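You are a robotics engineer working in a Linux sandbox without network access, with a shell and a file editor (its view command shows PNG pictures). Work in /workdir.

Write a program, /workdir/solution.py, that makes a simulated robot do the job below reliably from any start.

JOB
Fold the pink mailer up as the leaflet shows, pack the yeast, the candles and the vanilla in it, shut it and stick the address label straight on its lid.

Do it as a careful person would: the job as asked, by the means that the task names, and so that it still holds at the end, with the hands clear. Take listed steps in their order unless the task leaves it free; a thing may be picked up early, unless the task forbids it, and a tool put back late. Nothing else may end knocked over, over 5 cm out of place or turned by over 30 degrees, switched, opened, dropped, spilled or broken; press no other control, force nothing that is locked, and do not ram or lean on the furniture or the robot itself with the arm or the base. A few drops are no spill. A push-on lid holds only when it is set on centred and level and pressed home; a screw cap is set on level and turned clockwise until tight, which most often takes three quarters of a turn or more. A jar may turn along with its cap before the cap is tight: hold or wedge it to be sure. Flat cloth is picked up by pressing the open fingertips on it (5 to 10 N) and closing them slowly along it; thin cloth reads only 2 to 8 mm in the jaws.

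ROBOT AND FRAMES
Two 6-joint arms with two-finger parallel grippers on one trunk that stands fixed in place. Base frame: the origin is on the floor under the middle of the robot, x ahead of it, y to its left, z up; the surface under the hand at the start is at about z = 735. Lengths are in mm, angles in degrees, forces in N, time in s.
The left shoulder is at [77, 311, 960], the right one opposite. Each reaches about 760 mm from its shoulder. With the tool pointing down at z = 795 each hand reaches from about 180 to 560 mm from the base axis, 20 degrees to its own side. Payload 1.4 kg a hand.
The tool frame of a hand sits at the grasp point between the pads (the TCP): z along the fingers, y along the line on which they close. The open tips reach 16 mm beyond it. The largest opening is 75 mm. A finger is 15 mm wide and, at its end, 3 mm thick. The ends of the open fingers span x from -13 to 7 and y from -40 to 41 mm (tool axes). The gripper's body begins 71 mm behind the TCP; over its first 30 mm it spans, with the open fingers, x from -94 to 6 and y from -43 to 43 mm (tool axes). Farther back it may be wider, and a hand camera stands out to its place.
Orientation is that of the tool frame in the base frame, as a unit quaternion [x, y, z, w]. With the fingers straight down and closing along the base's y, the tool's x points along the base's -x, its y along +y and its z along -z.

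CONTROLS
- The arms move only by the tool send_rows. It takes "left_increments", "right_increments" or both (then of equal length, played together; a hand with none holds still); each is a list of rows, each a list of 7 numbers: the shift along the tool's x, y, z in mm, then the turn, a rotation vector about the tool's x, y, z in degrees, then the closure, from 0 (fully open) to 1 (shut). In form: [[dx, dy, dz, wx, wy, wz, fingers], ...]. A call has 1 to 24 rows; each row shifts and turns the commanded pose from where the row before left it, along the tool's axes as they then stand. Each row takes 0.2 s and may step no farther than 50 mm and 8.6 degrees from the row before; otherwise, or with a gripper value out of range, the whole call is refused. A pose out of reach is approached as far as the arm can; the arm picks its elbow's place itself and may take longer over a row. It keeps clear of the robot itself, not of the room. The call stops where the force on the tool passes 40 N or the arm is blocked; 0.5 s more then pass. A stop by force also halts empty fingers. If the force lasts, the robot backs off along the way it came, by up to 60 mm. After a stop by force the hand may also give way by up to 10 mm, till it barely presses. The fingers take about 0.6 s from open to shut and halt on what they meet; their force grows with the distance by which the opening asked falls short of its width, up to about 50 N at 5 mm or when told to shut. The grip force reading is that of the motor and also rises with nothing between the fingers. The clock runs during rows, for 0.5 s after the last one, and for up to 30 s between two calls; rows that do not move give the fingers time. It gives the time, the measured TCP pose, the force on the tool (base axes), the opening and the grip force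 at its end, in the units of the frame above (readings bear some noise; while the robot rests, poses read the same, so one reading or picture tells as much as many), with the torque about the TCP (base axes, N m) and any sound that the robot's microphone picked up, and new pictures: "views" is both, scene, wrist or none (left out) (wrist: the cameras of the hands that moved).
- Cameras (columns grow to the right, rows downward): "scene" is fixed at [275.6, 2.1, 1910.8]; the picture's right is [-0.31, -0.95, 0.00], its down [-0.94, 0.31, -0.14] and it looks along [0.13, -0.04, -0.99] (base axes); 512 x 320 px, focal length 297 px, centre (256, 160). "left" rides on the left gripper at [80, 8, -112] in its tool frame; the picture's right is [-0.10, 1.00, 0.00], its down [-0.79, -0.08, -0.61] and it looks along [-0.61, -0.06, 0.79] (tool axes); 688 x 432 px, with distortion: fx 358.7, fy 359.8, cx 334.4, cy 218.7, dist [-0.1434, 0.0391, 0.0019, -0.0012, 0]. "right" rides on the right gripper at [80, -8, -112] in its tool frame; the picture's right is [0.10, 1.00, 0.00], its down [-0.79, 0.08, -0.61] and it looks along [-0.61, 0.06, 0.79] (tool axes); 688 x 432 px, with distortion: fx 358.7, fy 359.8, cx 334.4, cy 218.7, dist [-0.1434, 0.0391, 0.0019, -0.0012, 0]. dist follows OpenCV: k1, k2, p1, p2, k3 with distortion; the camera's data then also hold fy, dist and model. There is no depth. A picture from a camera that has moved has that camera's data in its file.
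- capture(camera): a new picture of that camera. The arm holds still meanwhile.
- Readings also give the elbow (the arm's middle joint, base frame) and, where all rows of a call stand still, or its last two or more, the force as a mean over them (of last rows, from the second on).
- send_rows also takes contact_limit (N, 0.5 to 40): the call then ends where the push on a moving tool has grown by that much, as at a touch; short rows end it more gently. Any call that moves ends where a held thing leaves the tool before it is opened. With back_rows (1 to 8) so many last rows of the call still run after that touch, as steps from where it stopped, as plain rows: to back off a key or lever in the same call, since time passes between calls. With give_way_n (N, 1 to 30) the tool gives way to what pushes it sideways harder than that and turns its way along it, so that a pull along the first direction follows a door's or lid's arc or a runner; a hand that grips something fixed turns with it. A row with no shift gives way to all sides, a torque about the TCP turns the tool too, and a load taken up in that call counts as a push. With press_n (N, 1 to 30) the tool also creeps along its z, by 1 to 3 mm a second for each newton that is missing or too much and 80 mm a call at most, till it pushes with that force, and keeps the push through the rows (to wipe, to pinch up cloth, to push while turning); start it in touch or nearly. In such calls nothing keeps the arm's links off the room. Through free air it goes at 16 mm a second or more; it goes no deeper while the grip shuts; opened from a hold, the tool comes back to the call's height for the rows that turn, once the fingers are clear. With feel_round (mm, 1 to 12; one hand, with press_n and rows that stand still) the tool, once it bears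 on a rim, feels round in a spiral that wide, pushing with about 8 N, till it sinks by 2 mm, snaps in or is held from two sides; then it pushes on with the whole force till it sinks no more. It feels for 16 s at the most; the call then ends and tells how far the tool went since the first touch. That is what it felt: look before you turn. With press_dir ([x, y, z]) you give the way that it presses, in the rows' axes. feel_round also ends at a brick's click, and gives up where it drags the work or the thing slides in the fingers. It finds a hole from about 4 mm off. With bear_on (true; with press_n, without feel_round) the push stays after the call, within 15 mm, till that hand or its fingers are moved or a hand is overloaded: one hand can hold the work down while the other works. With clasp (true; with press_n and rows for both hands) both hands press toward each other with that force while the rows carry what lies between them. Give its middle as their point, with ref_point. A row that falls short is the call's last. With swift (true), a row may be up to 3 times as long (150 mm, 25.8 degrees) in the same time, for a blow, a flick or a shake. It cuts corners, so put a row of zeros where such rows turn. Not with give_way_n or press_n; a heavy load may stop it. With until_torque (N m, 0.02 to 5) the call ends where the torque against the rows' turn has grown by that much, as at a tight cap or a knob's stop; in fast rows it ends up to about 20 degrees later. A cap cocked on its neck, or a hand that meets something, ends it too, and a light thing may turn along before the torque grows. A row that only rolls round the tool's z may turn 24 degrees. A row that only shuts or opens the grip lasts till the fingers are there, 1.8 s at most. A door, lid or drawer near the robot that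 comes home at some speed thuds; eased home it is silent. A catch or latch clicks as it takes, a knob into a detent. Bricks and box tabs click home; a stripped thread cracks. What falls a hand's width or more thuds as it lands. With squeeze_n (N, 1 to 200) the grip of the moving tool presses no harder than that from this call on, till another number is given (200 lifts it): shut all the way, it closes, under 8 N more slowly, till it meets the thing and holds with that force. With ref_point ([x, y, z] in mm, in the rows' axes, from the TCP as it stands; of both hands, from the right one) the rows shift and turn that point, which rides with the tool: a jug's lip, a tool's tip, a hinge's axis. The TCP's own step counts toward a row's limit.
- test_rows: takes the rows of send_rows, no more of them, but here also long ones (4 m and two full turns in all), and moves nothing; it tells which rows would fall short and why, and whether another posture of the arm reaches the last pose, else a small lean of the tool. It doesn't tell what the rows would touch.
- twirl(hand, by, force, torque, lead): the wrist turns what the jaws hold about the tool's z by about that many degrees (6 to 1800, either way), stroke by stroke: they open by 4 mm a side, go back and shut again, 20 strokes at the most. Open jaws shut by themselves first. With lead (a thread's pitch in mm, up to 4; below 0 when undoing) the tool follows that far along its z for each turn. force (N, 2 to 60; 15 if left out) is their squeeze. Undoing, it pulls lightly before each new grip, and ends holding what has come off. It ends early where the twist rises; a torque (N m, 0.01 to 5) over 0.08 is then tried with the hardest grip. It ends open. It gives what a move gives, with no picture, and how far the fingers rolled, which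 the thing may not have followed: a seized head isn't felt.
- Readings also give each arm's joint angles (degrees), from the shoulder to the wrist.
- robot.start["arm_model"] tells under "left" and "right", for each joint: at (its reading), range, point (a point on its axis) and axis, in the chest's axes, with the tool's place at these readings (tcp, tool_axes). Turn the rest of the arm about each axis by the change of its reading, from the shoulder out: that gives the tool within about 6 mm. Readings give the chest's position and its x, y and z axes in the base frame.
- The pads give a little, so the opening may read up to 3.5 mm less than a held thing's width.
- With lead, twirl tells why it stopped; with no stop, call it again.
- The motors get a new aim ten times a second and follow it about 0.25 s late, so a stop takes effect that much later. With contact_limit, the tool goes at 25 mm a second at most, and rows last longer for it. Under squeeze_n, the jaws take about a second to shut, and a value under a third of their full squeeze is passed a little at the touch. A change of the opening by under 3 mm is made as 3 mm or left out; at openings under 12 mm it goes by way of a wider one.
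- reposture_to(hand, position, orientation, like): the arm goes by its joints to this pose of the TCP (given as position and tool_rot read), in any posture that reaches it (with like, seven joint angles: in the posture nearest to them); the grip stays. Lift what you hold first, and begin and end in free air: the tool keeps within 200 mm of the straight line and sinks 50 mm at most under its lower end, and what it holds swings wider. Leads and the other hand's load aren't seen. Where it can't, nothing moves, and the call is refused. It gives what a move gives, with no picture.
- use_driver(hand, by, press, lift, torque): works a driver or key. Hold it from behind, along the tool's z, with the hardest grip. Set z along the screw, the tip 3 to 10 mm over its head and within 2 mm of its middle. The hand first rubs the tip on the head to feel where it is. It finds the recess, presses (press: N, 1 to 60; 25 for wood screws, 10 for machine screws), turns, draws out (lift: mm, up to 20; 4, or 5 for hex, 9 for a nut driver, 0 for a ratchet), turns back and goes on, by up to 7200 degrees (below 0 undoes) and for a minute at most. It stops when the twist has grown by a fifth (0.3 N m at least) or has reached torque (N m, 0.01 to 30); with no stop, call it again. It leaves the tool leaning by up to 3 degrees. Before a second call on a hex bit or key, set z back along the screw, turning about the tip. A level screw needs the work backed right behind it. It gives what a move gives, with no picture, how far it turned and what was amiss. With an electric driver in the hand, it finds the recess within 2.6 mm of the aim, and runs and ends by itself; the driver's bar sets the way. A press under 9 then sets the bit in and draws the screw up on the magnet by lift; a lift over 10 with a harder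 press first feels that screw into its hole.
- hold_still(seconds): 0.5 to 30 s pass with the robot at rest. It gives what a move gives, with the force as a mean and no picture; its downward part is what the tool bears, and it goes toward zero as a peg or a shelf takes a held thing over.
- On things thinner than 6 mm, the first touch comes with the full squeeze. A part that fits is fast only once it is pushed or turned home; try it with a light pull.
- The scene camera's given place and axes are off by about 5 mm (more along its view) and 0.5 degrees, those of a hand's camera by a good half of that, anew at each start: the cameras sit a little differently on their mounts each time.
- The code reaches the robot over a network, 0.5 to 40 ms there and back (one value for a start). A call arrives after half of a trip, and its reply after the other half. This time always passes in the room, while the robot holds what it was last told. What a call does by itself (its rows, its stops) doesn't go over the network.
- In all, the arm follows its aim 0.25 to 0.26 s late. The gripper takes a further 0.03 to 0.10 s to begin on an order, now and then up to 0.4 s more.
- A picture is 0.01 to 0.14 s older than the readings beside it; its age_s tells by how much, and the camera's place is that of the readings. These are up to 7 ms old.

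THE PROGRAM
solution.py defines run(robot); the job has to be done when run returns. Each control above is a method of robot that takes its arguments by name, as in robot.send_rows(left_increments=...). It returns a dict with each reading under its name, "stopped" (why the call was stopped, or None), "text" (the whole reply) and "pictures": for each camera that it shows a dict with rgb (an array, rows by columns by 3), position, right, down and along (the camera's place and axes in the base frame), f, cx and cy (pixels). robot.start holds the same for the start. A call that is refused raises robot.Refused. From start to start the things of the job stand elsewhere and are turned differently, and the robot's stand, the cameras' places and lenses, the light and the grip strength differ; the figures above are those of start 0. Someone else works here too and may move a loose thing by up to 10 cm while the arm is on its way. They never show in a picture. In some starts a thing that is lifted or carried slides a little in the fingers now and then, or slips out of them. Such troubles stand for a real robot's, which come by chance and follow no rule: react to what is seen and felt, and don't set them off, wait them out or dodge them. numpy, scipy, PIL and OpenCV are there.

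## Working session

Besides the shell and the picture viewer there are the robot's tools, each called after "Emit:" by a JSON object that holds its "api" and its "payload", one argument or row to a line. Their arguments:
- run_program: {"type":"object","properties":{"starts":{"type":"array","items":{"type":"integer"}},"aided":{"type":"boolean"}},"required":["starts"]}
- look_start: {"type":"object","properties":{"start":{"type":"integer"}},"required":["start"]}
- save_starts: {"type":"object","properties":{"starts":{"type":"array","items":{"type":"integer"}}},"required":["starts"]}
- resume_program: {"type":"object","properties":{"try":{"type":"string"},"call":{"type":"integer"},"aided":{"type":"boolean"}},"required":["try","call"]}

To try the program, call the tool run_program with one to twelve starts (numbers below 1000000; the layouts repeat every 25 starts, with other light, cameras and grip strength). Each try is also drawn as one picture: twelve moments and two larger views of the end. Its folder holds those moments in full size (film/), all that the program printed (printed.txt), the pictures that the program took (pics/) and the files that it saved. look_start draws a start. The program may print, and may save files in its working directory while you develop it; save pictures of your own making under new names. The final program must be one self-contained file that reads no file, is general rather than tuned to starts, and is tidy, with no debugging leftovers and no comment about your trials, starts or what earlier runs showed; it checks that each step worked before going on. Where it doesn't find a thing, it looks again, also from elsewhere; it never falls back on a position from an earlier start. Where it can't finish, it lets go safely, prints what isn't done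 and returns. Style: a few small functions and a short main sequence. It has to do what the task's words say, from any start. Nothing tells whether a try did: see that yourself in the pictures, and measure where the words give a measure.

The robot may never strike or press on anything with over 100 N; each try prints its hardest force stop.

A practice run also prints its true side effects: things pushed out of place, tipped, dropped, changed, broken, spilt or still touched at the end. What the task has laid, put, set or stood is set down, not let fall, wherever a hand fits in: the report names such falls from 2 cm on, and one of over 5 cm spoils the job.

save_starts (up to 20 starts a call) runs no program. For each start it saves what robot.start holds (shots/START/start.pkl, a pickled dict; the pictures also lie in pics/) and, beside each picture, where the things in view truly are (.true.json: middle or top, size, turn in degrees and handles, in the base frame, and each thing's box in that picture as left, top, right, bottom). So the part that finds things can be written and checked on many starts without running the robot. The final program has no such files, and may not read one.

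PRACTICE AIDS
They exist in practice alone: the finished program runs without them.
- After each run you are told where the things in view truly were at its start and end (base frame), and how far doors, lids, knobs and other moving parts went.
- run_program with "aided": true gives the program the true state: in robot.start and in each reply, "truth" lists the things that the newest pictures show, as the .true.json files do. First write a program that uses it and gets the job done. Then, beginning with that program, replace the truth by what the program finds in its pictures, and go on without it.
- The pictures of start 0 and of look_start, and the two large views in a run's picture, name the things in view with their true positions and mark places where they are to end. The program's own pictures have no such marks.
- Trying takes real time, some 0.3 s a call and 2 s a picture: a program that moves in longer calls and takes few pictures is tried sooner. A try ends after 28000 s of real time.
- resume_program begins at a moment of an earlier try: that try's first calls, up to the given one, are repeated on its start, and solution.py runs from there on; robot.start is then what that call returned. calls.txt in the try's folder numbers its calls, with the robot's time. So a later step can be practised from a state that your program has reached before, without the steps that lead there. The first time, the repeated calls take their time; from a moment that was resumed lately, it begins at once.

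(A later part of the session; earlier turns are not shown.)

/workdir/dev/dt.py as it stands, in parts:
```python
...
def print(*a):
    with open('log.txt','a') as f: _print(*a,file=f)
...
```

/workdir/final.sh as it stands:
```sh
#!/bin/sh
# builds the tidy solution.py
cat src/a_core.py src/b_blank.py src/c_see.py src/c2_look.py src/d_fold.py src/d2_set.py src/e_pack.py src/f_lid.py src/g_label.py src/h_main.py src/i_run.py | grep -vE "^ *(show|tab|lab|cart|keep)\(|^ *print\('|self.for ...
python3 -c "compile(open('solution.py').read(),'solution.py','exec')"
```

```bash
cd /workdir; sh final.sh; wc -l solution.py; cp -r src src_109; cp solution.py tmp/final_109.py
```

```text
1839 solution.py
```

Emit:
{"api": "run_program", "payload": {
  "starts": [200,201,202,203,204,205,206,207,208,209,210,211]
}}

```text
start 200: the program ran to its end; ended at 1881 s after 1091 calls; force stops 0; side effects: none; picture: runs/109_start200/film.png
truly, at the start (base frame, mm): pink mailer middle [450.0, -136.0, 736.0], turned -52.0 degrees; yeast middle [465.0, 204.0, 745.0], turned 171.0 degrees; pink mailer inside top [454.0, -133.0, 738.0], turned -52.0 degrees; candles middle [534.0, 195.0, 744.0], turned -178.0 degrees; vanilla middle [336.0, 235.0, 744.0], turned 178.0 degrees; address label middle [385.0, -446.0, 810.0], turned -125.0 degrees; pink mailer front wall middle [375.0, -195.0, 736.0], turned to 0.0 degrees (shut 90.0, open 0.0); pink mailer left front ear middle [300.0, -97.0, 736.0], turned to -0.0 degrees (shut 90.0, open 0.0); pink mailer left outer wall middle [369.0, -31.0, 736.0], turned to 0.0 degrees (shut 90.0, open 0.0); pink mailer right front ear middle [451.0, -291.0, 736.0], turned to -0.0 degrees (shut 90.0, open 0.0);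 pink mailer left wall top middle [345.0, -1.0, 736.0], turned to 0.0 degrees (shut 90.0, open 0.0); pink mailer right outer wall middle [532.0, -241.0, 736.0], turned to 0.0 degrees (shut 90.0, open 0.0); pink mailer back wall middle [526.0, -77.0, 736.0], turned to -0.0 degrees (shut 90.0, open 0.0); pink mailer left inner wall middle [322.0, 28.0, 736.0], turned to 0.0 degrees (shut 90.0, open 0.0); pink mailer left back ear middle [450.0, 19.0, 736.0], turned to 0.0 degrees (shut 90.0, open 0.0); pink mailer right wall top middle [555.0, -270.0, 736.0], turned to 0.0 degrees (shut 90.0, open 0.0)
truly, at the end (base frame, mm): pink mailer middle [466.0, -32.0, 736.0], turned -67.0 degrees; address label middle [474.0, -54.0, 805.0], turned -69.0 degrees; label feeder middle [418.0, -470.0, 772.0], turned -125.0 degrees
truly, parts that move: pink mailer front wall turns from 90 (shut) to 0 (open) degrees: 0 at the start, 0 to 147.3 on the way, 89.3 at the end; pink mailer left front ear turns from 90 (shut) to 0 (open) degrees: -0 at the start, -28.5 to 154.8 on the way, 89.5 at the end; pink mailer left outer wall turns from 90 (shut) to 0 (open) degrees: 0 at the start, 0 to 90.5 on the way, 89.6 at the end; pink mailer right front ear turns from 90 (shut) to 0 (open) degrees: -0 at the start, -28.5 to 154.5 on the way, 89.5 at the end; pink mailer left wall top turns from 90 (shut) to 0 (open) degrees: 0 at the start, 0 to 92.8 on the way, 90.4 at the end; pink mailer right outer wall turns from 90 (shut) to 0 (open) degrees: 0 at the start, -1 to 90.5 on the way, 89.6 at the end; pink mailer back wall turns from 90 (shut) to 0 (open) degrees: -0 at the start, -0 to 110.7 on the way, 91.1 at the end; pink mailer left inner wall turns from 90 (shut) to 0 (open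) degrees: 0 at the start, 0 to 137.4 on the way, 89 at the end
A move failed (the back wall slipped out of the fingers); going on.
The mailer is folded, packed, shut and labelled.

start 201: the program ran to its end; ended at 1415 s after 917 calls; force stops 0; side effects: none; picture: runs/109_start201/film.png
truly, at the start (base frame, mm): pink mailer middle [391.0, -69.0, 736.0], turned -83.0 degrees; yeast middle [578.0, 170.0, 745.0], turned 99.0 degrees; pink mailer inside top [395.0, -68.0, 738.0], turned -83.0 degrees; candles middle [449.0, 262.0, 744.0], turned 11.0 degrees; vanilla middle [396.0, 413.0, 744.0], turned -90.0 degrees; address label middle [490.0, -453.0, 810.0], turned -80.0 degrees; pink mailer right outer wall middle [407.0, -201.0, 736.0], turned to 0.0 degrees (shut 90.0, open 0.0); pink mailer right front ear middle [311.0, -202.0, 736.0], turned to -0.0 degrees (shut 90.0, open 0.0); pink mailer right wall top middle [411.0, -239.0, 736.0], turned to 0.0 degrees (shut 90.0, open 0.0); pink mailer front wall middle [296.0, -80.0, 736.0], turned to 0.0 degrees (shut 90.0, open 0.0); pink mailer right inner wall middle [415.0, -276.0, 736.0], turned to 0.0 degrees (shut 90.0, open 0.0); pink mailer right back ear middle [500.0, -180.0, 736.0], turned to 0.0 degrees (shut 90.0, open 0.0); pink mailer back wall middle [487.0, -58.0, 736.0], turned to -0.0 degrees (shut 90.0, open 0.0); pink mailer left front ear middle [283.0, 42.0, 736.0], turned to -0.0 degrees (shut 90.0, open 0.0); pink mailer right lid wing middle [594.0, -159.0, 736.0], turned to 0.0 degrees (shut 90.0, open 0.0); pink mailer left outer wall middle [376.0, 63.0, 736.0], turned to 0.0 degrees (shut 90.0, open 0.0)
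truly, at the end (base frame, mm): pink mailer middle [475.0, -14.0, 736.0], turned -65.0 degrees; address label middle [486.0, -32.0, 805.0], turned -65.0 degrees; label feeder middle [530.0, -446.0, 772.0], turned -80.0 degrees
truly, parts that move: pink mailer right outer wall turns from 90 (shut) to 0 (open) degrees: 0 at the start, -1.4 to 90.5 on the way, 89.6 at the end; pink mailer right front ear turns from 90 (shut) to 0 (open) degrees: -0 at the start, -26.1 to 154.8 on the way, 89.5 at the end; pink mailer right wall top turns from 90 (shut) to 0 (open) degrees: 0 at the start, 0 to 92.9 on the way, 91.7 at the end; pink mailer front wall turns from 90 (shut) to 0 (open) degrees: 0 at the start, 0 to 145.9 on the way, 89.2 at the end; pink mailer right inner wall turns from 90 (shut) to 0 (open) degrees: 0 at the start, -0.1 to 136.7 on the way, 87.7 at the end; pink mailer right back ear turns from 90 (shut) to 0 (open) degrees: 0 at the start, -1.4 to 154.2 on the way, 89.6 at the end; pink mailer back wall turns from 90 (shut) to 0 (open) degrees: -0 at the start, -0 to 93.4 on the way, 91.1 at the end; pink mailer left front ear turns from 90 (shut) to 0 (open) degrees: -0 at the start, -26.1 to 154.7 on the way, 89.5 at the end
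The mailer is folded, packed, shut and labelled.

start 202: the program ran to its end; ended at 1456 s after 944 calls; force stops 0; side effects: none; picture: runs/109_start202/film.png
truly, at the start (base frame, mm): pink mailer middle [309.0, -169.0, 736.0], turned -77.0 degrees; yeast middle [358.0, 117.0, 745.0], turned 114.0 degrees; pink mailer inside top [313.0, -168.0, 738.0], turned -77.0 degrees; candles middle [503.0, 75.0, 744.0], turned 116.0 degrees; vanilla middle [468.0, 225.0, 744.0], turned -129.0 degrees; address label middle [524.0, -518.0, 810.0], turned -114.0 degrees; pink mailer right outer wall middle [339.0, -298.0, 736.0], turned to 0.0 degrees (shut 90.0, open 0.0); pink mailer right back ear middle [429.0, -267.0, 736.0], turned to 0.0 degrees (shut 90.0, open 0.0); pink mailer right wall top middle [348.0, -335.0, 736.0], turned to 0.0 degrees (shut 90.0, open 0.0); pink mailer right inner wall middle [356.0, -372.0, 736.0], turned to 0.0 degrees (shut 90.0, open 0.0); pink mailer right front ear middle [245.0, -310.0, 736.0], turned to -0.0 degrees (shut 90.0, open 0.0); pink mailer back wall middle [403.0, -147.0, 736.0], turned to -0.0 degrees (shut 90.0, open 0.0); pink mailer front wall middle [216.0, -190.0, 736.0], turned to 0.0 degrees (shut 90.0, open 0.0); pink mailer right lid wing middle [521.0, -236.0, 736.0], turned to 0.0 degrees (shut 90.0, open 0.0); pink mailer lid middle [495.0, -126.0, 736.0], turned to -0.0 degrees (shut 90.0, open 0.0); pink mailer left outer wall middle [279.0, -39.0, 736.0], turned to 0.0 degrees (shut 90.0, open 0.0)
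truly, at the end (base frame, mm): pink mailer middle [455.0, -28.0, 736.0], turned -70.0 degrees; address label middle [465.0, -48.0, 805.0], turned -70.0 degrees; label feeder middle [561.0, -535.0, 772.0], turned -114.0 degrees
truly, parts that move: pink mailer right outer wall turns from 90 (shut) to 0 (open) degrees: 0 at the start, -1.5 to 90.5 on the way, 89.6 at the end; pink mailer right back ear turns from 90 (shut) to 0 (open) degrees: 0 at the start, -1.4 to 154.2 on the way, 89.6 at the end; pink mailer right wall top turns from 90 (shut) to 0 (open) degrees: 0 at the start, -0.3 to 92.9 on the way, 91.8 at the end; pink mailer right inner wall turns from 90 (shut) to 0 (open) degrees: 0 at the start, 0 to 137.3 on the way, 87.6 at the end; pink mailer right front ear turns from 90 (shut) to 0 (open) degrees: -0 at the start, -19.1 to 155.8 on the way, 89.5 at the end; pink mailer back wall turns from 90 (shut) to 0 (open) degrees: -0 at the start, -0 to 110.9 on the way, 91.1 at the end; pink mailer front wall turns from 90 (shut) to 0 (open) degrees: 0 at the start, 0 to 143.3 on the way, 89.3 at the end; pink mailer right lid wing turns from 90 (shut) to 0 (open) degrees: 0 at the start, 0 to 159.3 on the way, 89.9 at the end
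The mailer is folded, packed, shut and labelled.

start 203: the program ran to its end; ended at 1541 s after 991 calls; force stops 0; side effects: none; picture: runs/109_start203/film.png
truly, at the start (base frame, mm): pink mailer middle [382.0, 5.0, 736.0], turned -113.0 degrees; yeast middle [298.0, 354.0, 745.0], turned 163.0 degrees; pink mailer inside top [386.0, 4.0, 738.0], turned -113.0 degrees; candles middle [481.0, 305.0, 744.0], turned -7.0 degrees; vanilla middle [388.0, 366.0, 744.0], turned 167.0 degrees; address label middle [472.0, -430.0, 810.0], turned -69.0 degrees; label feeder middle [509.0, -416.0, 772.0], turned -69.0 degrees; pink mailer left inner wall middle [465.0, 196.0, 736.0], turned to 0.0 degrees (shut 90.0, open 0.0); pink mailer left front ear middle [344.0, 155.0, 736.0], turned to -0.0 degrees (shut 90.0, open 0.0); pink mailer left wall top middle [450.0, 162.0, 736.0], turned to 0.0 degrees (shut 90.0, open 0.0); pink mailer left outer wall middle [435.0, 127.0, 736.0], turned to 0.0 degrees (shut 90.0, open 0.0); pink mailer front wall middle [294.0, 43.0, 736.0], turned to 0.0 degrees (shut 90.0, open 0.0); pink mailer left back ear middle [518.0, 80.0, 736.0], turned to 0.0 degrees (shut 90.0, open 0.0); pink mailer right inner wall middle [299.0, -186.0, 737.0], turned to 0.0 degrees (shut 90.0, open 0.0); pink mailer right wall top middle [314.0, -152.0, 737.0], turned to 0.0 degrees (shut 90.0, open 0.0); pink mailer right back ear middle [420.0, -145.0, 736.0], turned to 0.0 degrees (shut 90.0, open 0.0)
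truly, at the end (base frame, mm): pink mailer middle [473.0, 15.0, 736.0], turned -67.0 degrees; address label middle [484.0, -8.0, 805.0], turned -68.0 degrees; label feeder middle [509.0, -416.0, 772.0], turned -69.0 degrees
truly, parts that move: pink mailer left inner wall turns from 90 (shut) to 0 (open) degrees: 0 at the start, 0 to 137.3 on the way, 89 at the end; pink mailer left front ear turns from 90 (shut) to 0 (open) degrees: -0 at the start, -21.7 to 155 on the way, 89.5 at the end; pink mailer left wall top turns from 90 (shut) to 0 (open) degrees: 0 at the start, 0 to 92.9 on the way, 90.4 at the end; pink mailer left outer wall turns from 90 (shut) to 0 (open) degrees: 0 at the start, -0.9 to 90.4 on the way, 89.6 at the end; pink mailer front wall turns from 90 (shut) to 0 (open) degrees: 0 at the start, 0 to 144.3 on the way, 89.3 at the end; pink mailer left back ear turns from 90 (shut) to 0 (open) degrees: 0 at the start, -1.4 to 152.8 on the way, 89.6 at the end; pink mailer right inner wall turns from 90 (shut) to 0 (open) degrees: 0 at the start, 0 to 137.4 on the way, 88.2 at the end; pink mailer right wall top turns from 90 (shut) to 0 (open) degrees: 0 at the start, 0 to 92.4 on the way, 91.2 at the end
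A move failed (the back wall slipped out of the fingers); going on.
The mailer is folded, packed, shut and labelled.

start 204: the program ran to its end; ended at 1482 s after 972 calls; force stops 0; side effects: none; picture: runs/109_start204/film.png
truly, at the start (base frame, mm): pink mailer middle [399.0, -134.0, 736.0], turned -99.0 degrees; yeast middle [363.0, 223.0, 745.0], turned 1.0 degrees; pink mailer inside top [403.0, -135.0, 738.0], turned -99.0 degrees; candles middle [603.0, 79.0, 744.0], turned 158.0 degrees; vanilla middle [546.0, 172.0, 744.0], turned -99.0 degrees; address label middle [614.0, -447.0, 810.0], turned -73.0 degrees; pink mailer right front ear middle [286.0, -240.0, 736.0], turned to 0.0 degrees (shut 90.0, open 0.0); pink mailer right outer wall middle [378.0, -266.0, 736.0], turned to 0.0 degrees (shut 90.0, open 0.0); pink mailer right wall top middle [372.0, -303.0, 736.0], turned to 0.0 degrees (shut 90.0, open 0.0); pink mailer front wall middle [305.0, -119.0, 736.0], turned to 0.0 degrees (shut 90.0, open 0.0); pink mailer right inner wall middle [366.0, -340.0, 736.0], turned to 0.0 degrees (shut 90.0, open 0.0); pink mailer right back ear middle [473.0, -270.0, 736.0], turned to 0.0 degrees (shut 90.0, open 0.0); pink mailer back wall middle [494.0, -150.0, 736.0], turned to -0.0 degrees (shut 90.0, open 0.0); pink mailer left front ear middle [325.0, 2.0, 736.0], turned to 0.0 degrees (shut 90.0, open 0.0); pink mailer left outer wall middle [420.0, -3.0, 736.0], turned to 0.0 degrees (shut 90.0, open 0.0); pink mailer right lid wing middle [570.0, -276.0, 736.0], turned to 0.0 degrees (shut 90.0, open 0.0)
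truly, at the end (base frame, mm): pink mailer middle [463.0, -11.0, 736.0], turned -68.0 degrees; address label middle [467.0, -32.0, 805.0], turned -68.0 degrees
truly, parts that move: pink mailer right front ear turns from 90 (shut) to 0 (open) degrees: 0 at the start, -27.9 to 154.7 on the way, 89.5 at the end; pink mailer right outer wall turns from 90 (shut) to 0 (open) degrees: 0 at the start, -1.3 to 90.5 on the way, 89.6 at the end; pink mailer right wall top turns from 90 (shut) to 0 (open) degrees: 0 at the start, -0.2 to 92.9 on the way, 91.8 at the end; pink mailer front wall turns from 90 (shut) to 0 (open) degrees: 0 at the start, 0 to 147.1 on the way, 89.3 at the end; pink mailer right inner wall turns from 90 (shut) to 0 (open) degrees: 0 at the start, 0 to 136.2 on the way, 87.6 at the end; pink mailer right back ear turns from 90 (shut) to 0 (open) degrees: 0 at the start, -1.4 to 152.3 on the way, 89.6 at the end; pink mailer back wall turns from 90 (shut) to 0 (open) degrees: -0 at the start, -0 to 110.3 on the way, 91 at the end; pink mailer left front ear turns from 90 (shut) to 0 (open) degrees: 0 at the start, -27.9 to 154.3 on the way, 89.5 at the end
The mailer is folded, packed, shut and labelled.

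start 205: the program ran to its end; ended at 1424 s after 919 calls; force stops 0; side effects: none; picture: runs/109_start205/film.png
truly, at the start (base frame, mm): pink mailer middle [363.0, -24.0, 736.0], turned -100.0 degrees; yeast middle [548.0, 262.0, 745.0], turned 13.0 degrees; pink mailer inside top [367.0, -25.0, 738.0], turned -100.0 degrees; candles middle [566.0, 140.0, 744.0], turned 83.0 degrees; vanilla middle [385.0, 369.0, 744.0], turned 170.0 degrees; address label middle [566.0, -453.0, 810.0], turned -100.0 degrees; pink mailer right outer wall middle [341.0, -155.0, 736.0], turned to 0.0 degrees (shut 90.0, open 0.0); pink mailer right front ear middle [249.0, -129.0, 736.0], turned to -0.0 degrees (shut 90.0, open 0.0); pink mailer right wall top middle [334.0, -193.0, 736.0], turned to 0.0 degrees (shut 90.0, open 0.0); pink mailer right inner wall middle [328.0, -229.0, 736.0], turned to 0.0 degrees (shut 90.0, open 0.0); pink mailer front wall middle [269.0, -8.0, 736.0], turned to 0.0 degrees (shut 90.0, open 0.0); pink mailer right back ear middle [436.0, -161.0, 736.0], turned to 0.0 degrees (shut 90.0, open 0.0); pink mailer back wall middle [458.0, -41.0, 736.0], turned to -0.0 degrees (shut 90.0, open 0.0); pink mailer right lid wing middle [532.0, -168.0, 736.0], turned to 0.0 degrees (shut 90.0, open 0.0); pink mailer left front ear middle [291.0, 113.0, 736.0], turned to -0.0 degrees (shut 90.0, open 0.0); pink mailer left outer wall middle [386.0, 107.0, 736.0], turned to 0.0 degrees (shut 90.0, open 0.0)
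truly, at the end (base frame, mm): pink mailer middle [462.0, -21.0, 736.0], turned -65.0 degrees; address label middle [475.0, -40.0, 805.0], turned -66.0 degrees
truly, parts that move: pink mailer right outer wall turns from 90 (shut) to 0 (open) degrees: 0 at the start, -1.2 to 90.5 on the way, 89.6 at the end; pink mailer right front ear turns from 90 (shut) to 0 (open) degrees: -0 at the start, -27.9 to 154.3 on the way, 89.5 at the end; pink mailer right wall top turns from 90 (shut) to 0 (open) degrees: 0 at the start, 0 to 93.4 on the way, 92.1 at the end; pink mailer right inner wall turns from 90 (shut) to 0 (open) degrees: 0 at the start, -0.1 to 137.4 on the way, 87.3 at the end; pink mailer front wall turns from 90 (shut) to 0 (open) degrees: 0 at the start, 0 to 147 on the way, 89.3 at the end; pink mailer right back ear turns from 90 (shut) to 0 (open) degrees: 0 at the start, -1.4 to 157.3 on the way, 89.6 at the end; pink mailer back wall turns from 90 (shut) to 0 (open) degrees: -0 at the start, -0 to 111.1 on the way, 91.1 at the end; pink mailer right lid wing turns from 90 (shut) to 0 (open) degrees: 0 at the start, 0 to 159.1 on the way, 89.2 at the end
The mailer is folded, packed, shut and labelled.

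start 206: the program ran to its end; ended at 1467 s after 944 calls; force stops 0; side effects: none; picture: runs/109_start206/film.png
truly, at the start (base frame, mm): pink mailer middle [383.0, -192.0, 736.0], turned -83.0 degrees; yeast middle [295.0, 108.0, 745.0], turned 147.0 degrees; pink mailer inside top [387.0, -192.0, 738.0], turned -83.0 degrees; candles middle [421.0, 176.0, 744.0], turned -90.0 degrees; vanilla middle [507.0, 62.0, 744.0], turned -38.0 degrees; address label middle [539.0, -505.0, 810.0], turned -95.0 degrees; pink mailer front wall middle [288.0, -204.0, 736.0], turned to 0.0 degrees (shut 90.0, open 0.0); pink mailer right front ear middle [305.0, -326.0, 736.0], turned to -0.0 degrees (shut 90.0, open 0.0); pink mailer right outer wall middle [400.0, -324.0, 736.0], turned to 0.0 degrees (shut 90.0, open 0.0); pink mailer right wall top middle [405.0, -362.0, 736.0], turned to 0.0 degrees (shut 90.0, open 0.0); pink mailer left front ear middle [274.0, -83.0, 736.0], turned to -0.0 degrees (shut 90.0, open 0.0); pink mailer right inner wall middle [409.0, -399.0, 736.0], turned to 0.0 degrees (shut 90.0, open 0.0); pink mailer back wall middle [478.0, -180.0, 736.0], turned to -0.0 degrees (shut 90.0, open 0.0); pink mailer right back ear middle [492.0, -302.0, 736.0], turned to 0.0 degrees (shut 90.0, open 0.0); pink mailer left outer wall middle [366.0, -60.0, 736.0], turned to 0.0 degrees (shut 90.0, open 0.0); pink mailer left wall top middle [362.0, -23.0, 736.0], turned to 0.0 degrees (shut 90.0, open 0.0)
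truly, at the end (base frame, mm): pink mailer middle [464.0, -35.0, 736.0], turned -66.0 degrees; address label middle [474.0, -54.0, 805.0], turned -66.0 degrees; label feeder middle [579.0, -508.0, 772.0], turned -95.0 degrees
truly, parts that move: pink mailer front wall turns from 90 (shut) to 0 (open) degrees: 0 at the start, 0 to 145.1 on the way, 89.3 at the end; pink mailer right front ear turns from 90 (shut) to 0 (open) degrees: -0 at the start, -23.8 to 155.1 on the way, 89.5 at the end; pink mailer right outer wall turns from 90 (shut) to 0 (open) degrees: 0 at the start, -1.2 to 90.5 on the way, 89.6 at the end; pink mailer right wall top turns from 90 (shut) to 0 (open) degrees: 0 at the start, -0.5 to 93.3 on the way, 92.1 at the end; pink mailer left front ear turns from 90 (shut) to 0 (open) degrees: -0 at the start, -23.8 to 154 on the way, 89.5 at the end; pink mailer right inner wall turns from 90 (shut) to 0 (open) degrees: 0 at the start, 0 to 137.9 on the way, 87.3 at the end; pink mailer back wall turns from 90 (shut) to 0 (open) degrees: -0 at the start, -0 to 111.9 on the way, 91.1 at the end; pink mailer right back ear turns from 90 (shut) to 0 (open) degrees: 0 at the start, -1.3 to 152.6 on the way, 89.6 at the end
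The mailer is folded, packed, shut and labelled.

start 207: the program ran to its end; ended at 1464 s after 931 calls; force stops 0; side effects: none; picture: runs/109_start207/film.png
truly, at the start (base frame, mm): pink mailer middle [452.0, -126.0, 736.0], turned -113.0 degrees; yeast middle [469.0, 168.0, 745.0], turned -178.0 degrees; pink mailer inside top [456.0, -127.0, 738.0], turned -113.0 degrees; candles middle [558.0, 294.0, 744.0], turned 99.0 degrees; vanilla middle [409.0, 275.0, 744.0], turned -66.0 degrees; address label middle [447.0, -478.0, 810.0], turned -94.0 degrees; pink mailer right outer wall middle [401.0, -248.0, 736.0], turned to 0.0 degrees (shut 90.0, open 0.0); pink mailer right front ear middle [318.0, -202.0, 736.0], turned to -0.0 degrees (shut 90.0, open 0.0); pink mailer right wall top middle [386.0, -283.0, 736.0], turned to 0.0 degrees (shut 90.0, open 0.0); pink mailer front wall middle [364.0, -89.0, 736.0], turned to 0.0 degrees (shut 90.0, open 0.0); pink mailer right inner wall middle [372.0, -318.0, 736.0], turned to 0.0 degrees (shut 90.0, open 0.0); pink mailer right back ear middle [492.0, -275.0, 736.0], turned to 0.0 degrees (shut 90.0, open 0.0); pink mailer back wall middle [541.0, -163.0, 736.0], turned to -0.0 degrees (shut 90.0, open 0.0); pink mailer left front ear middle [412.0, 24.0, 736.0], turned to -0.0 degrees (shut 90.0, open 0.0); pink mailer left outer wall middle [504.0, -3.0, 736.0], turned to 0.0 degrees (shut 90.0, open 0.0); pink mailer right lid wing middle [585.0, -304.0, 736.0], turned to 0.0 degrees (shut 90.0, open 0.0)
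truly, at the end (base frame, mm): pink mailer middle [465.0, -46.0, 736.0], turned -67.0 degrees; address label middle [476.0, -66.0, 805.0], turned -68.0 degrees; label feeder middle [488.0, -480.0, 772.0], turned -94.0 degrees
truly, parts that move: pink mailer right outer wall turns from 90 (shut) to 0 (open) degrees: 0 at the start, -1.2 to 90.5 on the way, 89.6 at the end; pink mailer right front ear turns from 90 (shut) to 0 (open) degrees: -0 at the start, -27.9 to 155 on the way, 89.5 at the end; pink mailer right wall top turns from 90 (shut) to 0 (open) degrees: 0 at the start, 0 to 92.8 on the way, 91.5 at the end; pink mailer front wall turns from 90 (shut) to 0 (open) degrees: 0 at the start, 0 to 147 on the way, 89.3 at the end; pink mailer right inner wall turns from 90 (shut) to 0 (open) degrees: 0 at the start, 0 to 137.7 on the way, 87.9 at the end; pink mailer right back ear turns from 90 (shut) to 0 (open) degrees: 0 at the start, -1.4 to 156.7 on the way, 89.6 at the end; pink mailer back wall turns from 90 (shut) to 0 (open) degrees: -0 at the start, -0 to 111 on the way, 91.1 at the end; pink mailer left front ear turns from 90 (shut) to 0 (open) degrees: -0 at the start, -27.9 to 154.8 on the way, 89.5 at the end
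The mailer is folded, packed, shut and labelled.

start 208: the program ran to its end; ended at 1532 s after 991 calls; force stops 1, the hardest at 40 N; side effects: none; picture: runs/109_start208/film.png
truly, at the start (base frame, mm): pink mailer middle [411.0, -176.0, 736.0], turned -78.0 degrees; yeast middle [304.0, 128.0, 745.0], turned -82.0 degrees; pink mailer inside top [415.0, -175.0, 738.0], turned -78.0 degrees; candles middle [416.0, 163.0, 744.0], turned 112.0 degrees; vanilla middle [461.0, 253.0, 744.0], turned -14.0 degrees; address label middle [552.0, -428.0, 810.0], turned -102.0 degrees; pink mailer left inner wall middle [367.0, 28.0, 736.0], turned to 0.0 degrees (shut 90.0, open 0.0); pink mailer left wall top middle [375.0, -8.0, 736.0], turned to 0.0 degrees (shut 90.0, open 0.0); pink mailer left outer wall middle [383.0, -46.0, 736.0], turned to 0.0 degrees (shut 90.0, open 0.0); pink mailer front wall middle [317.0, -196.0, 736.0], turned to 0.0 degrees (shut 90.0, open 0.0); pink mailer left front ear middle [292.0, -76.0, 736.0], turned to -0.0 degrees (shut 90.0, open 0.0); pink mailer left back ear middle [478.0, -36.0, 736.0], turned to 0.0 degrees (shut 90.0, open 0.0); pink mailer right front ear middle [344.0, -315.0, 736.0], turned to -0.0 degrees (shut 90.0, open 0.0); pink mailer right outer wall middle [438.0, -306.0, 736.0], turned to 0.0 degrees (shut 90.0, open 0.0); pink mailer left lid wing middle [574.0, -25.0, 736.0], turned to 0.0 degrees (shut 90.0, open 0.0); pink mailer back wall middle [505.0, -155.0, 736.0], turned to -0.0 degrees (shut 90.0, open 0.0)
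truly, at the end (base frame, mm): pink mailer middle [462.0, -1.0, 736.0], turned -66.0 degrees; address label middle [474.0, -22.0, 805.0], turned -67.0 degrees
truly, parts that move: pink mailer left inner wall turns from 90 (shut) to 0 (open) degrees: 0 at the start, 0 to 137.7 on the way, 89.3 at the end; pink mailer left wall top turns from 90 (shut) to 0 (open) degrees: 0 at the start, 0 to 92.3 on the way, 90.1 at the end; pink mailer left outer wall turns from 90 (shut) to 0 (open) degrees: 0 at the start, 0 to 90.5 on the way, 89.6 at the end; pink mailer front wall turns from 90 (shut) to 0 (open) degrees: 0 at the start, 0 to 147.6 on the way, 89.2 at the end; pink mailer left front ear turns from 90 (shut) to 0 (open) degrees: -0 at the start, -29.8 to 154.3 on the way, 89.5 at the end; pink mailer left back ear turns from 90 (shut) to 0 (open) degrees: 0 at the start, -1.8 to 154.9 on the way, 89.6 at the end; pink mailer right front ear turns from 90 (shut) to 0 (open) degrees: -0 at the start, -29.8 to 154.7 on the way, 89.5 at the end; pink mailer right outer wall turns from 90 (shut) to 0 (open) degrees: 0 at the start, -1.8 to 90.5 on the way, 89.6 at the end
A move failed (stopped in row 5 (left hand): the force on the tool passed its limit at 40 N (the readings are from after the stop); the commanded pose is now the measured one); going on.
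The mailer is folded, packed, shut and labelled.

start 209: the program ran to its end; ended at 1498 s after 968 calls; force stops 0; side effects: none; picture: runs/109_start209/film.png
truly, at the start (base frame, mm): pink mailer middle [382.0, -182.0, 736.0], turned -76.0 degrees; yeast middle [300.0, 159.0, 745.0], turned -30.0 degrees; pink mailer inside top [386.0, -181.0, 738.0], turned -76.0 degrees; candles middle [451.0, 85.0, 744.0], turned -122.0 degrees; vanilla middle [473.0, 313.0, 744.0], turned -58.0 degrees; address label middle [469.0, -546.0, 810.0], turned -69.0 degrees; pink mailer front wall middle [290.0, -206.0, 736.0], turned to 0.0 degrees (shut 90.0, open 0.0); pink mailer right front ear middle [321.0, -324.0, 736.0], turned to -0.0 degrees (shut 90.0, open 0.0); pink mailer right outer wall middle [415.0, -311.0, 736.0], turned to 0.0 degrees (shut 90.0, open 0.0); pink mailer left front ear middle [261.0, -87.0, 736.0], turned to -0.0 degrees (shut 90.0, open 0.0); pink mailer right wall top middle [424.0, -348.0, 736.0], turned to 0.0 degrees (shut 90.0, open 0.0); pink mailer back wall middle [476.0, -159.0, 736.0], turned to -0.0 degrees (shut 90.0, open 0.0); pink mailer left outer wall middle [350.0, -53.0, 736.0], turned to 0.0 degrees (shut 90.0, open 0.0); pink mailer right back ear middle [504.0, -278.0, 736.0], turned to 0.0 degrees (shut 90.0, open 0.0); pink mailer right inner wall middle [434.0, -384.0, 736.0], turned to 0.0 degrees (shut 90.0, open 0.0); pink mailer left wall top middle [340.0, -17.0, 736.0], turned to 0.0 degrees (shut 90.0, open 0.0)
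truly, at the end (base frame, mm): pink mailer middle [475.0, -24.0, 736.0], turned -64.0 degrees; address label middle [487.0, -45.0, 805.0], turned -65.0 degrees; label feeder middle [507.0, -532.0, 772.0], turned -69.0 degrees
truly, parts that move: pink mailer front wall turns from 90 (shut) to 0 (open) degrees: 0 at the start, -0.5 to 142.2 on the way, 89.3 at the end; pink mailer right front ear turns from 90 (shut) to 0 (open) degrees: -0 at the start, -16 to 154.7 on the way, 89.5 at the end; pink mailer right outer wall turns from 90 (shut) to 0 (open) degrees: 0 at the start, -0.2 to 90.5 on the way, 89.6 at the end; pink mailer left front ear turns from 90 (shut) to 0 (open) degrees: -0 at the start, -16 to 154.5 on the way, 89.5 at the end; pink mailer right wall top turns from 90 (shut) to 0 (open) degrees: 0 at the start, 0 to 92.6 on the way, 91.4 at the end; pink mailer back wall turns from 90 (shut) to 0 (open) degrees: -0 at the start, -0 to 111 on the way, 91.1 at the end; pink mailer left outer wall turns from 90 (shut) to 0 (open) degrees: 0 at the start, 0 to 90.4 on the way, 89.6 at the end; pink mailer right back ear turns from 90 (shut) to 0 (open) degrees: 0 at the start, -1.4 to 153.8 on the way, 89.6 at the end
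A move failed (the back wall slipped out of the fingers); going on.
The mailer is folded, packed, shut and labelled.

start 210: the program ran to its end; ended at 1597 s after 1009 calls; force stops 0; side effects: none; picture: runs/109_start210/film.png
truly, at the start (base frame, mm): pink mailer middle [457.0, -227.0, 736.0], turned 28.0 degrees; yeast middle [320.0, 173.0, 745.0], turned -141.0 degrees; pink mailer inside top [455.0, -223.0, 738.0], turned 28.0 degrees; candles middle [419.0, 194.0, 744.0], turned 1.0 degrees; vanilla middle [576.0, 197.0, 744.0], turned 154.0 degrees; address label middle [385.0, -492.0, 810.0], turned -118.0 degrees; pink mailer tuck flap middle [324.0, 21.0, 736.0], turned to 0.0 degrees (shut 90.0, open 0.0); pink mailer lid middle [367.0, -59.0, 736.0], turned to -0.0 degrees (shut 90.0, open 0.0); pink mailer left lid wing middle [268.0, -112.0, 736.0], turned to 0.0 degrees (shut 90.0, open 0.0); pink mailer left back ear middle [305.0, -201.0, 736.0], turned to 0.0 degrees (shut 90.0, open 0.0); pink mailer right lid wing middle [466.0, -5.0, 736.0], turned to 0.0 degrees (shut 90.0, open 0.0); pink mailer left outer wall middle [340.0, -290.0, 736.0], turned to 0.0 degrees (shut 90.0, open 0.0); pink mailer back wall middle [412.0, -142.0, 736.0], turned to -0.0 degrees (shut 90.0, open 0.0); pink mailer left wall top middle [307.0, -308.0, 736.0], turned to 0.0 degrees (shut 90.0, open 0.0); pink mailer left inner wall middle [274.0, -325.0, 736.0], turned to 0.0 degrees (shut 90.0, open 0.0); pink mailer right back ear middle [520.0, -85.0, 736.0], turned to 0.0 degrees (shut 90.0, open 0.0)
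truly, at the end (base frame, mm): pink mailer middle [455.0, -28.0, 736.0], turned -67.0 degrees; address label middle [465.0, -51.0, 805.0], turned -68.0 degrees; label feeder middle [421.0, -511.0, 772.0], turned -118.0 degrees
truly, parts that move: pink mailer tuck flap turns from 90 (shut) to 0 (open) degrees: 0 at the start, -1 to 123.3 on the way, 88.5 at the end; pink mailer lid turns from 90 (shut) to 0 (open) degrees: -0 at the start, -31.2 to 91.5 on the way, 91.1 at the end; pink mailer left lid wing turns from 90 (shut) to 0 (open) degrees: 0 at the start, 0 to 158.9 on the way, 89.2 at the end; pink mailer left back ear turns from 90 (shut) to 0 (open) degrees: 0 at the start, -1.7 to 155.5 on the way, 89.6 at the end; pink mailer right lid wing turns from 90 (shut) to 0 (open) degrees: 0 at the start, 0 to 158.9 on the way, 89.2 at the end; pink mailer left outer wall turns from 90 (shut) to 0 (open) degrees: 0 at the start, 0 to 90.5 on the way, 89.6 at the end; pink mailer back wall turns from 90 (shut) to 0 (open) degrees: -0 at the start, -0 to 111.9 on the way, 91.1 at the end; pink mailer left wall top turns from 90 (shut) to 0 (open) degrees: 0 at the start, -0.1 to 92.7 on the way, 89.9 at the end
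The mailer is folded, packed, shut and labelled.

start 211: the program ran to its end; ended at 1493 s after 963 calls; force stops 0; side effects: none; picture: runs/109_start211/film.png
truly, at the start (base frame, mm): pink mailer middle [397.0, -89.0, 736.0], turned -116.0 degrees; yeast middle [420.0, 229.0, 745.0], turned 170.0 degrees; pink mailer inside top [401.0, -91.0, 738.0], turned -116.0 degrees; candles middle [587.0, 216.0, 744.0], turned 68.0 degrees; vanilla middle [386.0, 410.0, 744.0], turned -99.0 degrees; address label middle [536.0, -382.0, 810.0], turned -97.0 degrees; pink mailer left front ear middle [366.0, 63.0, 736.0], turned to -0.0 degrees (shut 90.0, open 0.0); pink mailer right inner wall middle [305.0, -276.0, 736.0], turned to 0.0 degrees (shut 90.0, open 0.0); label feeder middle [576.0, -387.0, 772.0], turned -97.0 degrees; pink mailer left wall top middle [472.0, 64.0, 736.0], turned to 0.0 degrees (shut 90.0, open 0.0); pink mailer front wall middle [311.0, -47.0, 736.0], turned to 0.0 degrees (shut 90.0, open 0.0); pink mailer left outer wall middle [456.0, 30.0, 736.0], turned to 0.0 degrees (shut 90.0, open 0.0); pink mailer left inner wall middle [489.0, 98.0, 736.0], turned to 0.0 degrees (shut 90.0, open 0.0); pink mailer right wall top middle [322.0, -242.0, 736.0], turned to 0.0 degrees (shut 90.0, open 0.0); pink mailer right back ear middle [428.0, -241.0, 736.0], turned to 0.0 degrees (shut 90.0, open 0.0); pink mailer right lid wing middle [519.0, -274.0, 736.0], turned to 0.0 degrees (shut 90.0, open 0.0)
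truly, at the end (base frame, mm): address label middle [474.0, 14.0, 805.0], turned -67.0 degrees
truly, parts that move: pink mailer left front ear turns from 90 (shut) to 0 (open) degrees: -0 at the start, -27.9 to 154.5 on the way, 89.5 at the end; pink mailer right inner wall turns from 90 (shut) to 0 (open) degrees: 0 at the start, -0.1 to 137.6 on the way, 88.3 at the end; pink mailer left wall top turns from 90 (shut) to 0 (open) degrees: 0 at the start, -0.1 to 92.3 on the way, 90 at the end; pink mailer front wall turns from 90 (shut) to 0 (open) degrees: 0 at the start, 0 to 146.9 on the way, 89.3 at the end; pink mailer left outer wall turns from 90 (shut) to 0 (open) degrees: 0 at the start, -0.7 to 90.5 on the way, 89.6 at the end; pink mailer left inner wall turns from 90 (shut) to 0 (open) degrees: 0 at the start, 0 to 137.4 on the way, 89.4 at the end; pink mailer right wall top turns from 90 (shut) to 0 (open) degrees: 0 at the start, -1.6 to 92.5 on the way, 91.1 at the end; pink mailer right back ear turns from 90 (shut) to 0 (open) degrees: 0 at the start, -1.9 to 153.5 on the way, 89.6 at the end
A move failed (the back wall slipped out of the fingers); going on.
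The mailer is folded, packed, shut and labelled.
```

```bash
cd /workdir; python3 - <<'E'
import cv2,glob,numpy as np
im=cv2.imread('runs/109_start200/film.png'); print(im.shape)
E
ls runs/109_start201/pics | grep png | tail -45 | tr '\n' ' '; cat src/e_pack.py src/g_label.py
```

```text
(1000, 1280, 3)
533_left.png 536_right.png 537_scene.png 556_left.png 560_right.png 561_scene.png 616_left.png 620_right.png 621_scene.png 678_left.png 681_right.png 682_scene.png 685_left.png 702_left.png 721_left.png 740_left.png 743_right.png 744_scene.png 773_left.png 776_right.png 777_scene.png 807_left.png 810_right.png 811_scene.png 840_left.png 844_right.png 845_scene.png 866_left.png 869_right.png 870_scene.png 873_left.png 876_right.png 877_scene.png 902_left.png 905_right.png 906_scene.png 910_right.png 921_scene.png 926_left.png 931_left.png 946_right.png 957_left.png 960_right.png 961_scene.png 964_scene.png 

# ---- The cartons ----


LEANS = (35, 20, 5, -10)  # of the hand on a carton; only with the first does it clear the upright lid


def grasp(place, lean):
    """The hand's pose on a carton that lies at place."""
    return place((-5 * lean / 35, 0, 7), hand(180, -lean, 0))


def can_come_at(arm, place, lean):
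    p, R, _ = grasp(place, lean)
    return all(arm.reaches(Pose(p + offset, R)) for offset in (0 * Z, 50 * Z, -85 * R[:, 2]))


def way_to_take(arm, carton):
    """The greatest lean with which the hand can come at the carton; its heading is turned to suit."""
    for lean in LEANS:
        for heading in wrap(carton.state[2], 180) + vec(0, 180):
            if can_come_at(arm, Place(*carton.state[:2], heading), lean):
                carton.state[2] = heading
                return lean


def take(bot, arm, carton, lean):
    """Look at a carton from close by, grip it gently across its width and lift it; gives whether that worked."""
    before = carton.state
    postures = [grasp(carton.place, other).R for other in sorted(LEANS, key=lambda other: abs(other - lean))]
    view = first(see_from(bot, arm, carton.place.world(10 * Z), R, (260, 235)) for R in postures + [hand(180, -29, 0), DOWN])
    if not spot(view, carton, before[:2], 30, before[2] + np.arange(-20, 21, 10)):
        return False
    cart(bot, carton, 'seen')
    pose = grasp(carton.place, lean)
    arm.grip = 1 - (carton.width + 18) / 75
    bot.land(arm, pose, 32 * Z)
    bot.jaws(arm, 0, rows=6, squeeze_n=8)
    bot.go(arm, Pose(pose.p + 12 * Z, pose.R), step=6)
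    cart(bot, carton, 'lifted')
    if holds(arm, carton):
        bot.go(arm, Pose(pose.p + 36 * Z, pose.R), step=12)
    return holds(arm, carton)


def holds(arm, carton):
    return abs(arm.width + 1 - carton.width) < 5


def put(bot, arm, carton, pose, back):
    """Set the carton down, coming from pose + back, and leave the same way; gives whether it was still in the hand."""
    for away in (back, 10 * unit(back)):
        bot.go(arm, Pose(pose.p + away, pose.R), step=20)
        arm.sync()
    bot.go(arm, pose, step=4)
    held = holds(arm, carton)
    bot.jaws(arm, carton.width + 5, squeeze_n=200)
    bot.go(arm, Pose(pose.p + 20 * unit(back), pose.R), step=8)
    bot.go(arm, Pose(pose.p + back, pose.R))
    cart(bot, carton, 'put')
    return held


def relook(bot, table, carton):
    """Leave a carton that was missed or lost, and find it anew."""
    bot.jaws(bot.left, carton.width + 12, squeeze_n=200)
    rise(bot, bot.left, 130)
    find(bot, table, carton)


def draw_nearer(bot, table, carton):
    """Slide a carton that is too far off to be gripped toward the left hand's side, by a fingertip on its top."""
    toward = vec(*unit(vec(400, 280) - carton.state[:2]), 0)
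    paths = [carton.state + np.outer((0, 25, 50, 75), turn(Z, off) @ toward) for off in (0, 25, -25, 50, -50)]
    path = max(paths, key=lambda path: min(20, *(table.gap(carton, state) for state in path[1:])))
    drag(bot, table, carton, {bot.left: carton.top * Z}, path, 5)
    find(bot, table, carton)


def free_spot(arm, table, carton, lean):
    """Where beside the folding place a hand with this lean can put a carton, to take it next with as much lean as may be."""
    spots = corners(table.edge + np.arange(65, 430, 10), table.station[1] + vec(325, 350, 375, 400), (0,))
    spots = [state for state in sorted(spots, key=lambda state: state[0] + 3 * state[1]) if table.gap(carton, state) > 24]
    for next_lean in LEANS[:max(1, LEANS.index(lean))]:
        for state in spots:
            if can_come_at(arm, Place(*state - 15 * X), next_lean) and can_come_at(arm, Place(*state), lean):
                return state
    raise Failed(f"there is no room to move the {carton.colour} carton aside")


def set_aside(bot, table, carton):
    """See to it that a carton lies beside the folding place, in a way that lets the fully leaning hand take it."""
    arm = bot.left
    for _ in range(8):
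        lean = way_to_take(arm, carton)
        clear = min(carton.footprint(carton.state)[:, 1].min() - 290, carton.place.world(-190 * X)[1] - 215) > table.station[1]
        if lean == LEANS[0] and clear:
            return
        if lean is None:
            draw_nearer(bot, table, carton)
            continue
        goal = free_spot(arm, table, carton, lean)
        print('move', carton.colour, carton.state, lean, goal)
        pose = grasp(Place(*goal), lean)
        with tolerating():
            if take(bot, arm, carton, lean):
                bot.travel(arm, Pose(pose.p + 36 * Z, pose.R))
                if holds(arm, carton) and put(bot, arm, carton, pose, 36 * Z):
                    carton.state = goal
                    rise(bot, arm, 100)
                    continue
        relook(bot, table, carton)
    raise Failed(f"the {carton.colour} carton could not be moved aside")


def clear_station(bot, table):
    for carton in sorted(table.cartons.values(), key=lambda carton: -carton.state[1]):
        set_aside(bot, table, carton)
    withdraw(bot, bot.left)


def bring_in(bot, arm, box, carton, y, tilt):
    """Set the held carton down in the box at y, the hand leaning away from the side wall by tilt; gives whether it got there."""
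    lean, edge = turn(X, tilt), np.sign(tilt) * carton.width / 2 * Y
    pose = box(vec(-1, y, CARD) - edge + lean @ (edge + 7 * Z), lean @ hand(180, -35, 0))
    back = 100 * box.axes @ lean @ Z
    low, high = (box((3, 215, z), hand(180, -35, 0)) for z in (45, 110))
    with tolerating():
        bot.travel(arm, low)
        if not holds(arm, carton):
            return False
        bot.go(arm, high, Pose(pose.p + back, pose.R), step=25)
        arrived = holds(arm, carton) and put(bot, arm, carton, pose, back)
        bot.go(arm, high)
        return arrived
    if holds(arm, carton):
        rise(bot, arm, 110)
        bot.go(arm, high, low, step=25)
        home = grasp(carton.place, 35)
        bot.travel(arm, Pose(home.p + 36 * Z, home.R))
        put(bot, arm, carton, home, 36 * Z)
    return False


def stow(bot, table, carton, y, tilt):
    arm, box = bot.left, table.box
    for _ in range(5):
        if way_to_take(arm, carton) != LEANS[0]:
            set_aside(bot, table, carton)
        with tolerating():
            if take(bot, arm, carton, 35) and bring_in(bot, arm, box.place, carton, y, tilt):
                return
        relook(bot, table, carton)
        look(bot, box)
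        if (abs(box.place.local(carton.place.origin))[:2] < (55, 88)).all():
            return
    raise Failed(f"the {carton.colour} carton could not be put into the box")


def pack(bot, table):
    for name, y, tilt in (("yeast", 57, 23), ("candles", -54, -23), ("vanilla", -1.5, 0)):
        stow(bot, table, table.cartons[name], y, tilt)
    rise(bot, bot.left)
    look(bot, table.box)


# ---- The label ----


DABBING = hand(170, -5, 35)


def pinch_axes(arm, label):
    """The hand's axes for taking the label, and for laying it: fingers along it, as little steeper or askew as the arm needs."""

    def axes(lean, skew):
        return hand(90, lean, 0) @ turn(Y, skew)

    choices = [(lean, skew) for skew in (0, 8, -8, 16, -16) for lean in (-45, -40, -35)]
    lean, skew = max(choices, key=lambda choice: min(7, *(arm.room(label((-55, 0, z), axes(*choice))) for z in (75, 130))))
    return axes(lean, skew), axes(-45, skew)


def peeled(place, R, length, height):
    """The hand's pose when that much of the label hangs free between the fingertips and a surface."""
    return place((-28 + 0.29 * length, 0, height + 0.71 * length), R)


def take_label(bot, arm, label, R):
    """Bend the label's free end up with one finger, pinch it and peel it off the feeder."""
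    arm.use()
    bot.travel(arm, label((-55, 0, 130), R), grip=1 - 32 / 75)
    bot.go(arm, label((-55, 0, 75), R))
    arm.sync()
    bot.follow(arm, *[peeled(label, R, 0, 75)] * 2)
    lab(bot, arm, label, 'at')
    bot.go(arm, *[peeled(label, R, 14, 75)] * 2, step=5, grip=1 - 14 / 75)
    lab(bot, arm, label, 'bent')
    bot.jaws(arm, 0, rows=6, squeeze_n=30)
    lab(bot, arm, label, 'shut')
    bot.go(arm, peeled(label, R, 50, 75), step=5)
    lab(bot, arm, label, 'peel')
    bot.go(arm, peeled(label, R, 110, 75), step=5)
    lab(bot, arm, label, 'peeled')


def label_state(box):
    """Where the leaflet shows the label on the lid."""
    return np.r_[box.place.world(-21 * Y)[:2], box.state[2]]


def aim_label(bot, arm, helper, box, R):
    """Shift and turn the label over the lid till the helper's camera shows it square over its place; gives the hand's frame for it."""
    aim = label_state(box)
    for _ in range(3):
        bot.follow(arm, *[peeled(Place(*aim), R, 105, 72)] * 2)
        lab(bot, arm, Place(*label_state(box)), 'over')
        postures = (hand(255, 0, 40), hand(235, 0, 35), hand(205, -10, 25))
        view = first(see_from(bot, helper, Place(*aim).world((25, 0, 100)), posture, (300, 280)) for posture in postures)
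        if not (view and locate(box, [view], ())):
            break
        label, wanted = HangingLabel(), label_state(box)
        if not spot(view, label, wanted[:2], 25, wanted[2] + vec(-8, 0, 8), (10, 10, 8, 3, 3, 5)):
            break
        off = np.clip(wanted - label.state[:3], -10, 10)
        print('hanging', off, label.state[3:])
        aim += off
        if norm(off / (3, 3, 1)) < 1.5:
            break
    keep(bot, 'held', box)
    return Place(*aim)


def stick_label(bot, arm, helper, aim, spot, R):
    """Lay the label on the lid from its far end, have the helper pin it there, and draw the fingers off it."""
    bot.follow(arm, peeled(aim, R, 100, 72), peeled(aim, R, 82, 72))
    bot.go(arm, peeled(aim, R, 18, 72), step=5)
    lab(bot, arm, spot, 'laid')
    helper.use()
    bot.travel(helper, spot((28, 0, 150), DABBING), grip=1)
    bot.land(helper, spot((28, 0, 90), DABBING))
    bot.go(helper, spot((28, 0, 72), DABBING), spot((28, 0, 72), DABBING, -8 * Z), step=5)
    lab(bot, helper, spot, 'pinned')
    bot.jaws(arm, 20, squeeze_n=200)
    p, R, _ = arm.aim
    bot.go(arm, Pose(p + spot.axes @ vec(-50, 0, 15), R), step=5)
    rise(bot, arm)
    lab(bot, arm, spot, 'off')


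def dab(bot, arm, spot):
    """Press the label down along its length with closed fingers."""
    R = DABBING
    arm.bias *= 0
    for x in (36, 18, 7, -4, -15, -26, -37):
        top = vec(x, 0, 72)
        bot.go(arm, Pose(arm.pose.p + 8 * Z, arm.aim.R), spot(top + 8 * Z, R), spot(top, R), spot(top, R, -9 * Z), step=5)
    rise(bot, arm)
    lab(bot, arm, spot, 'dabbed')
```

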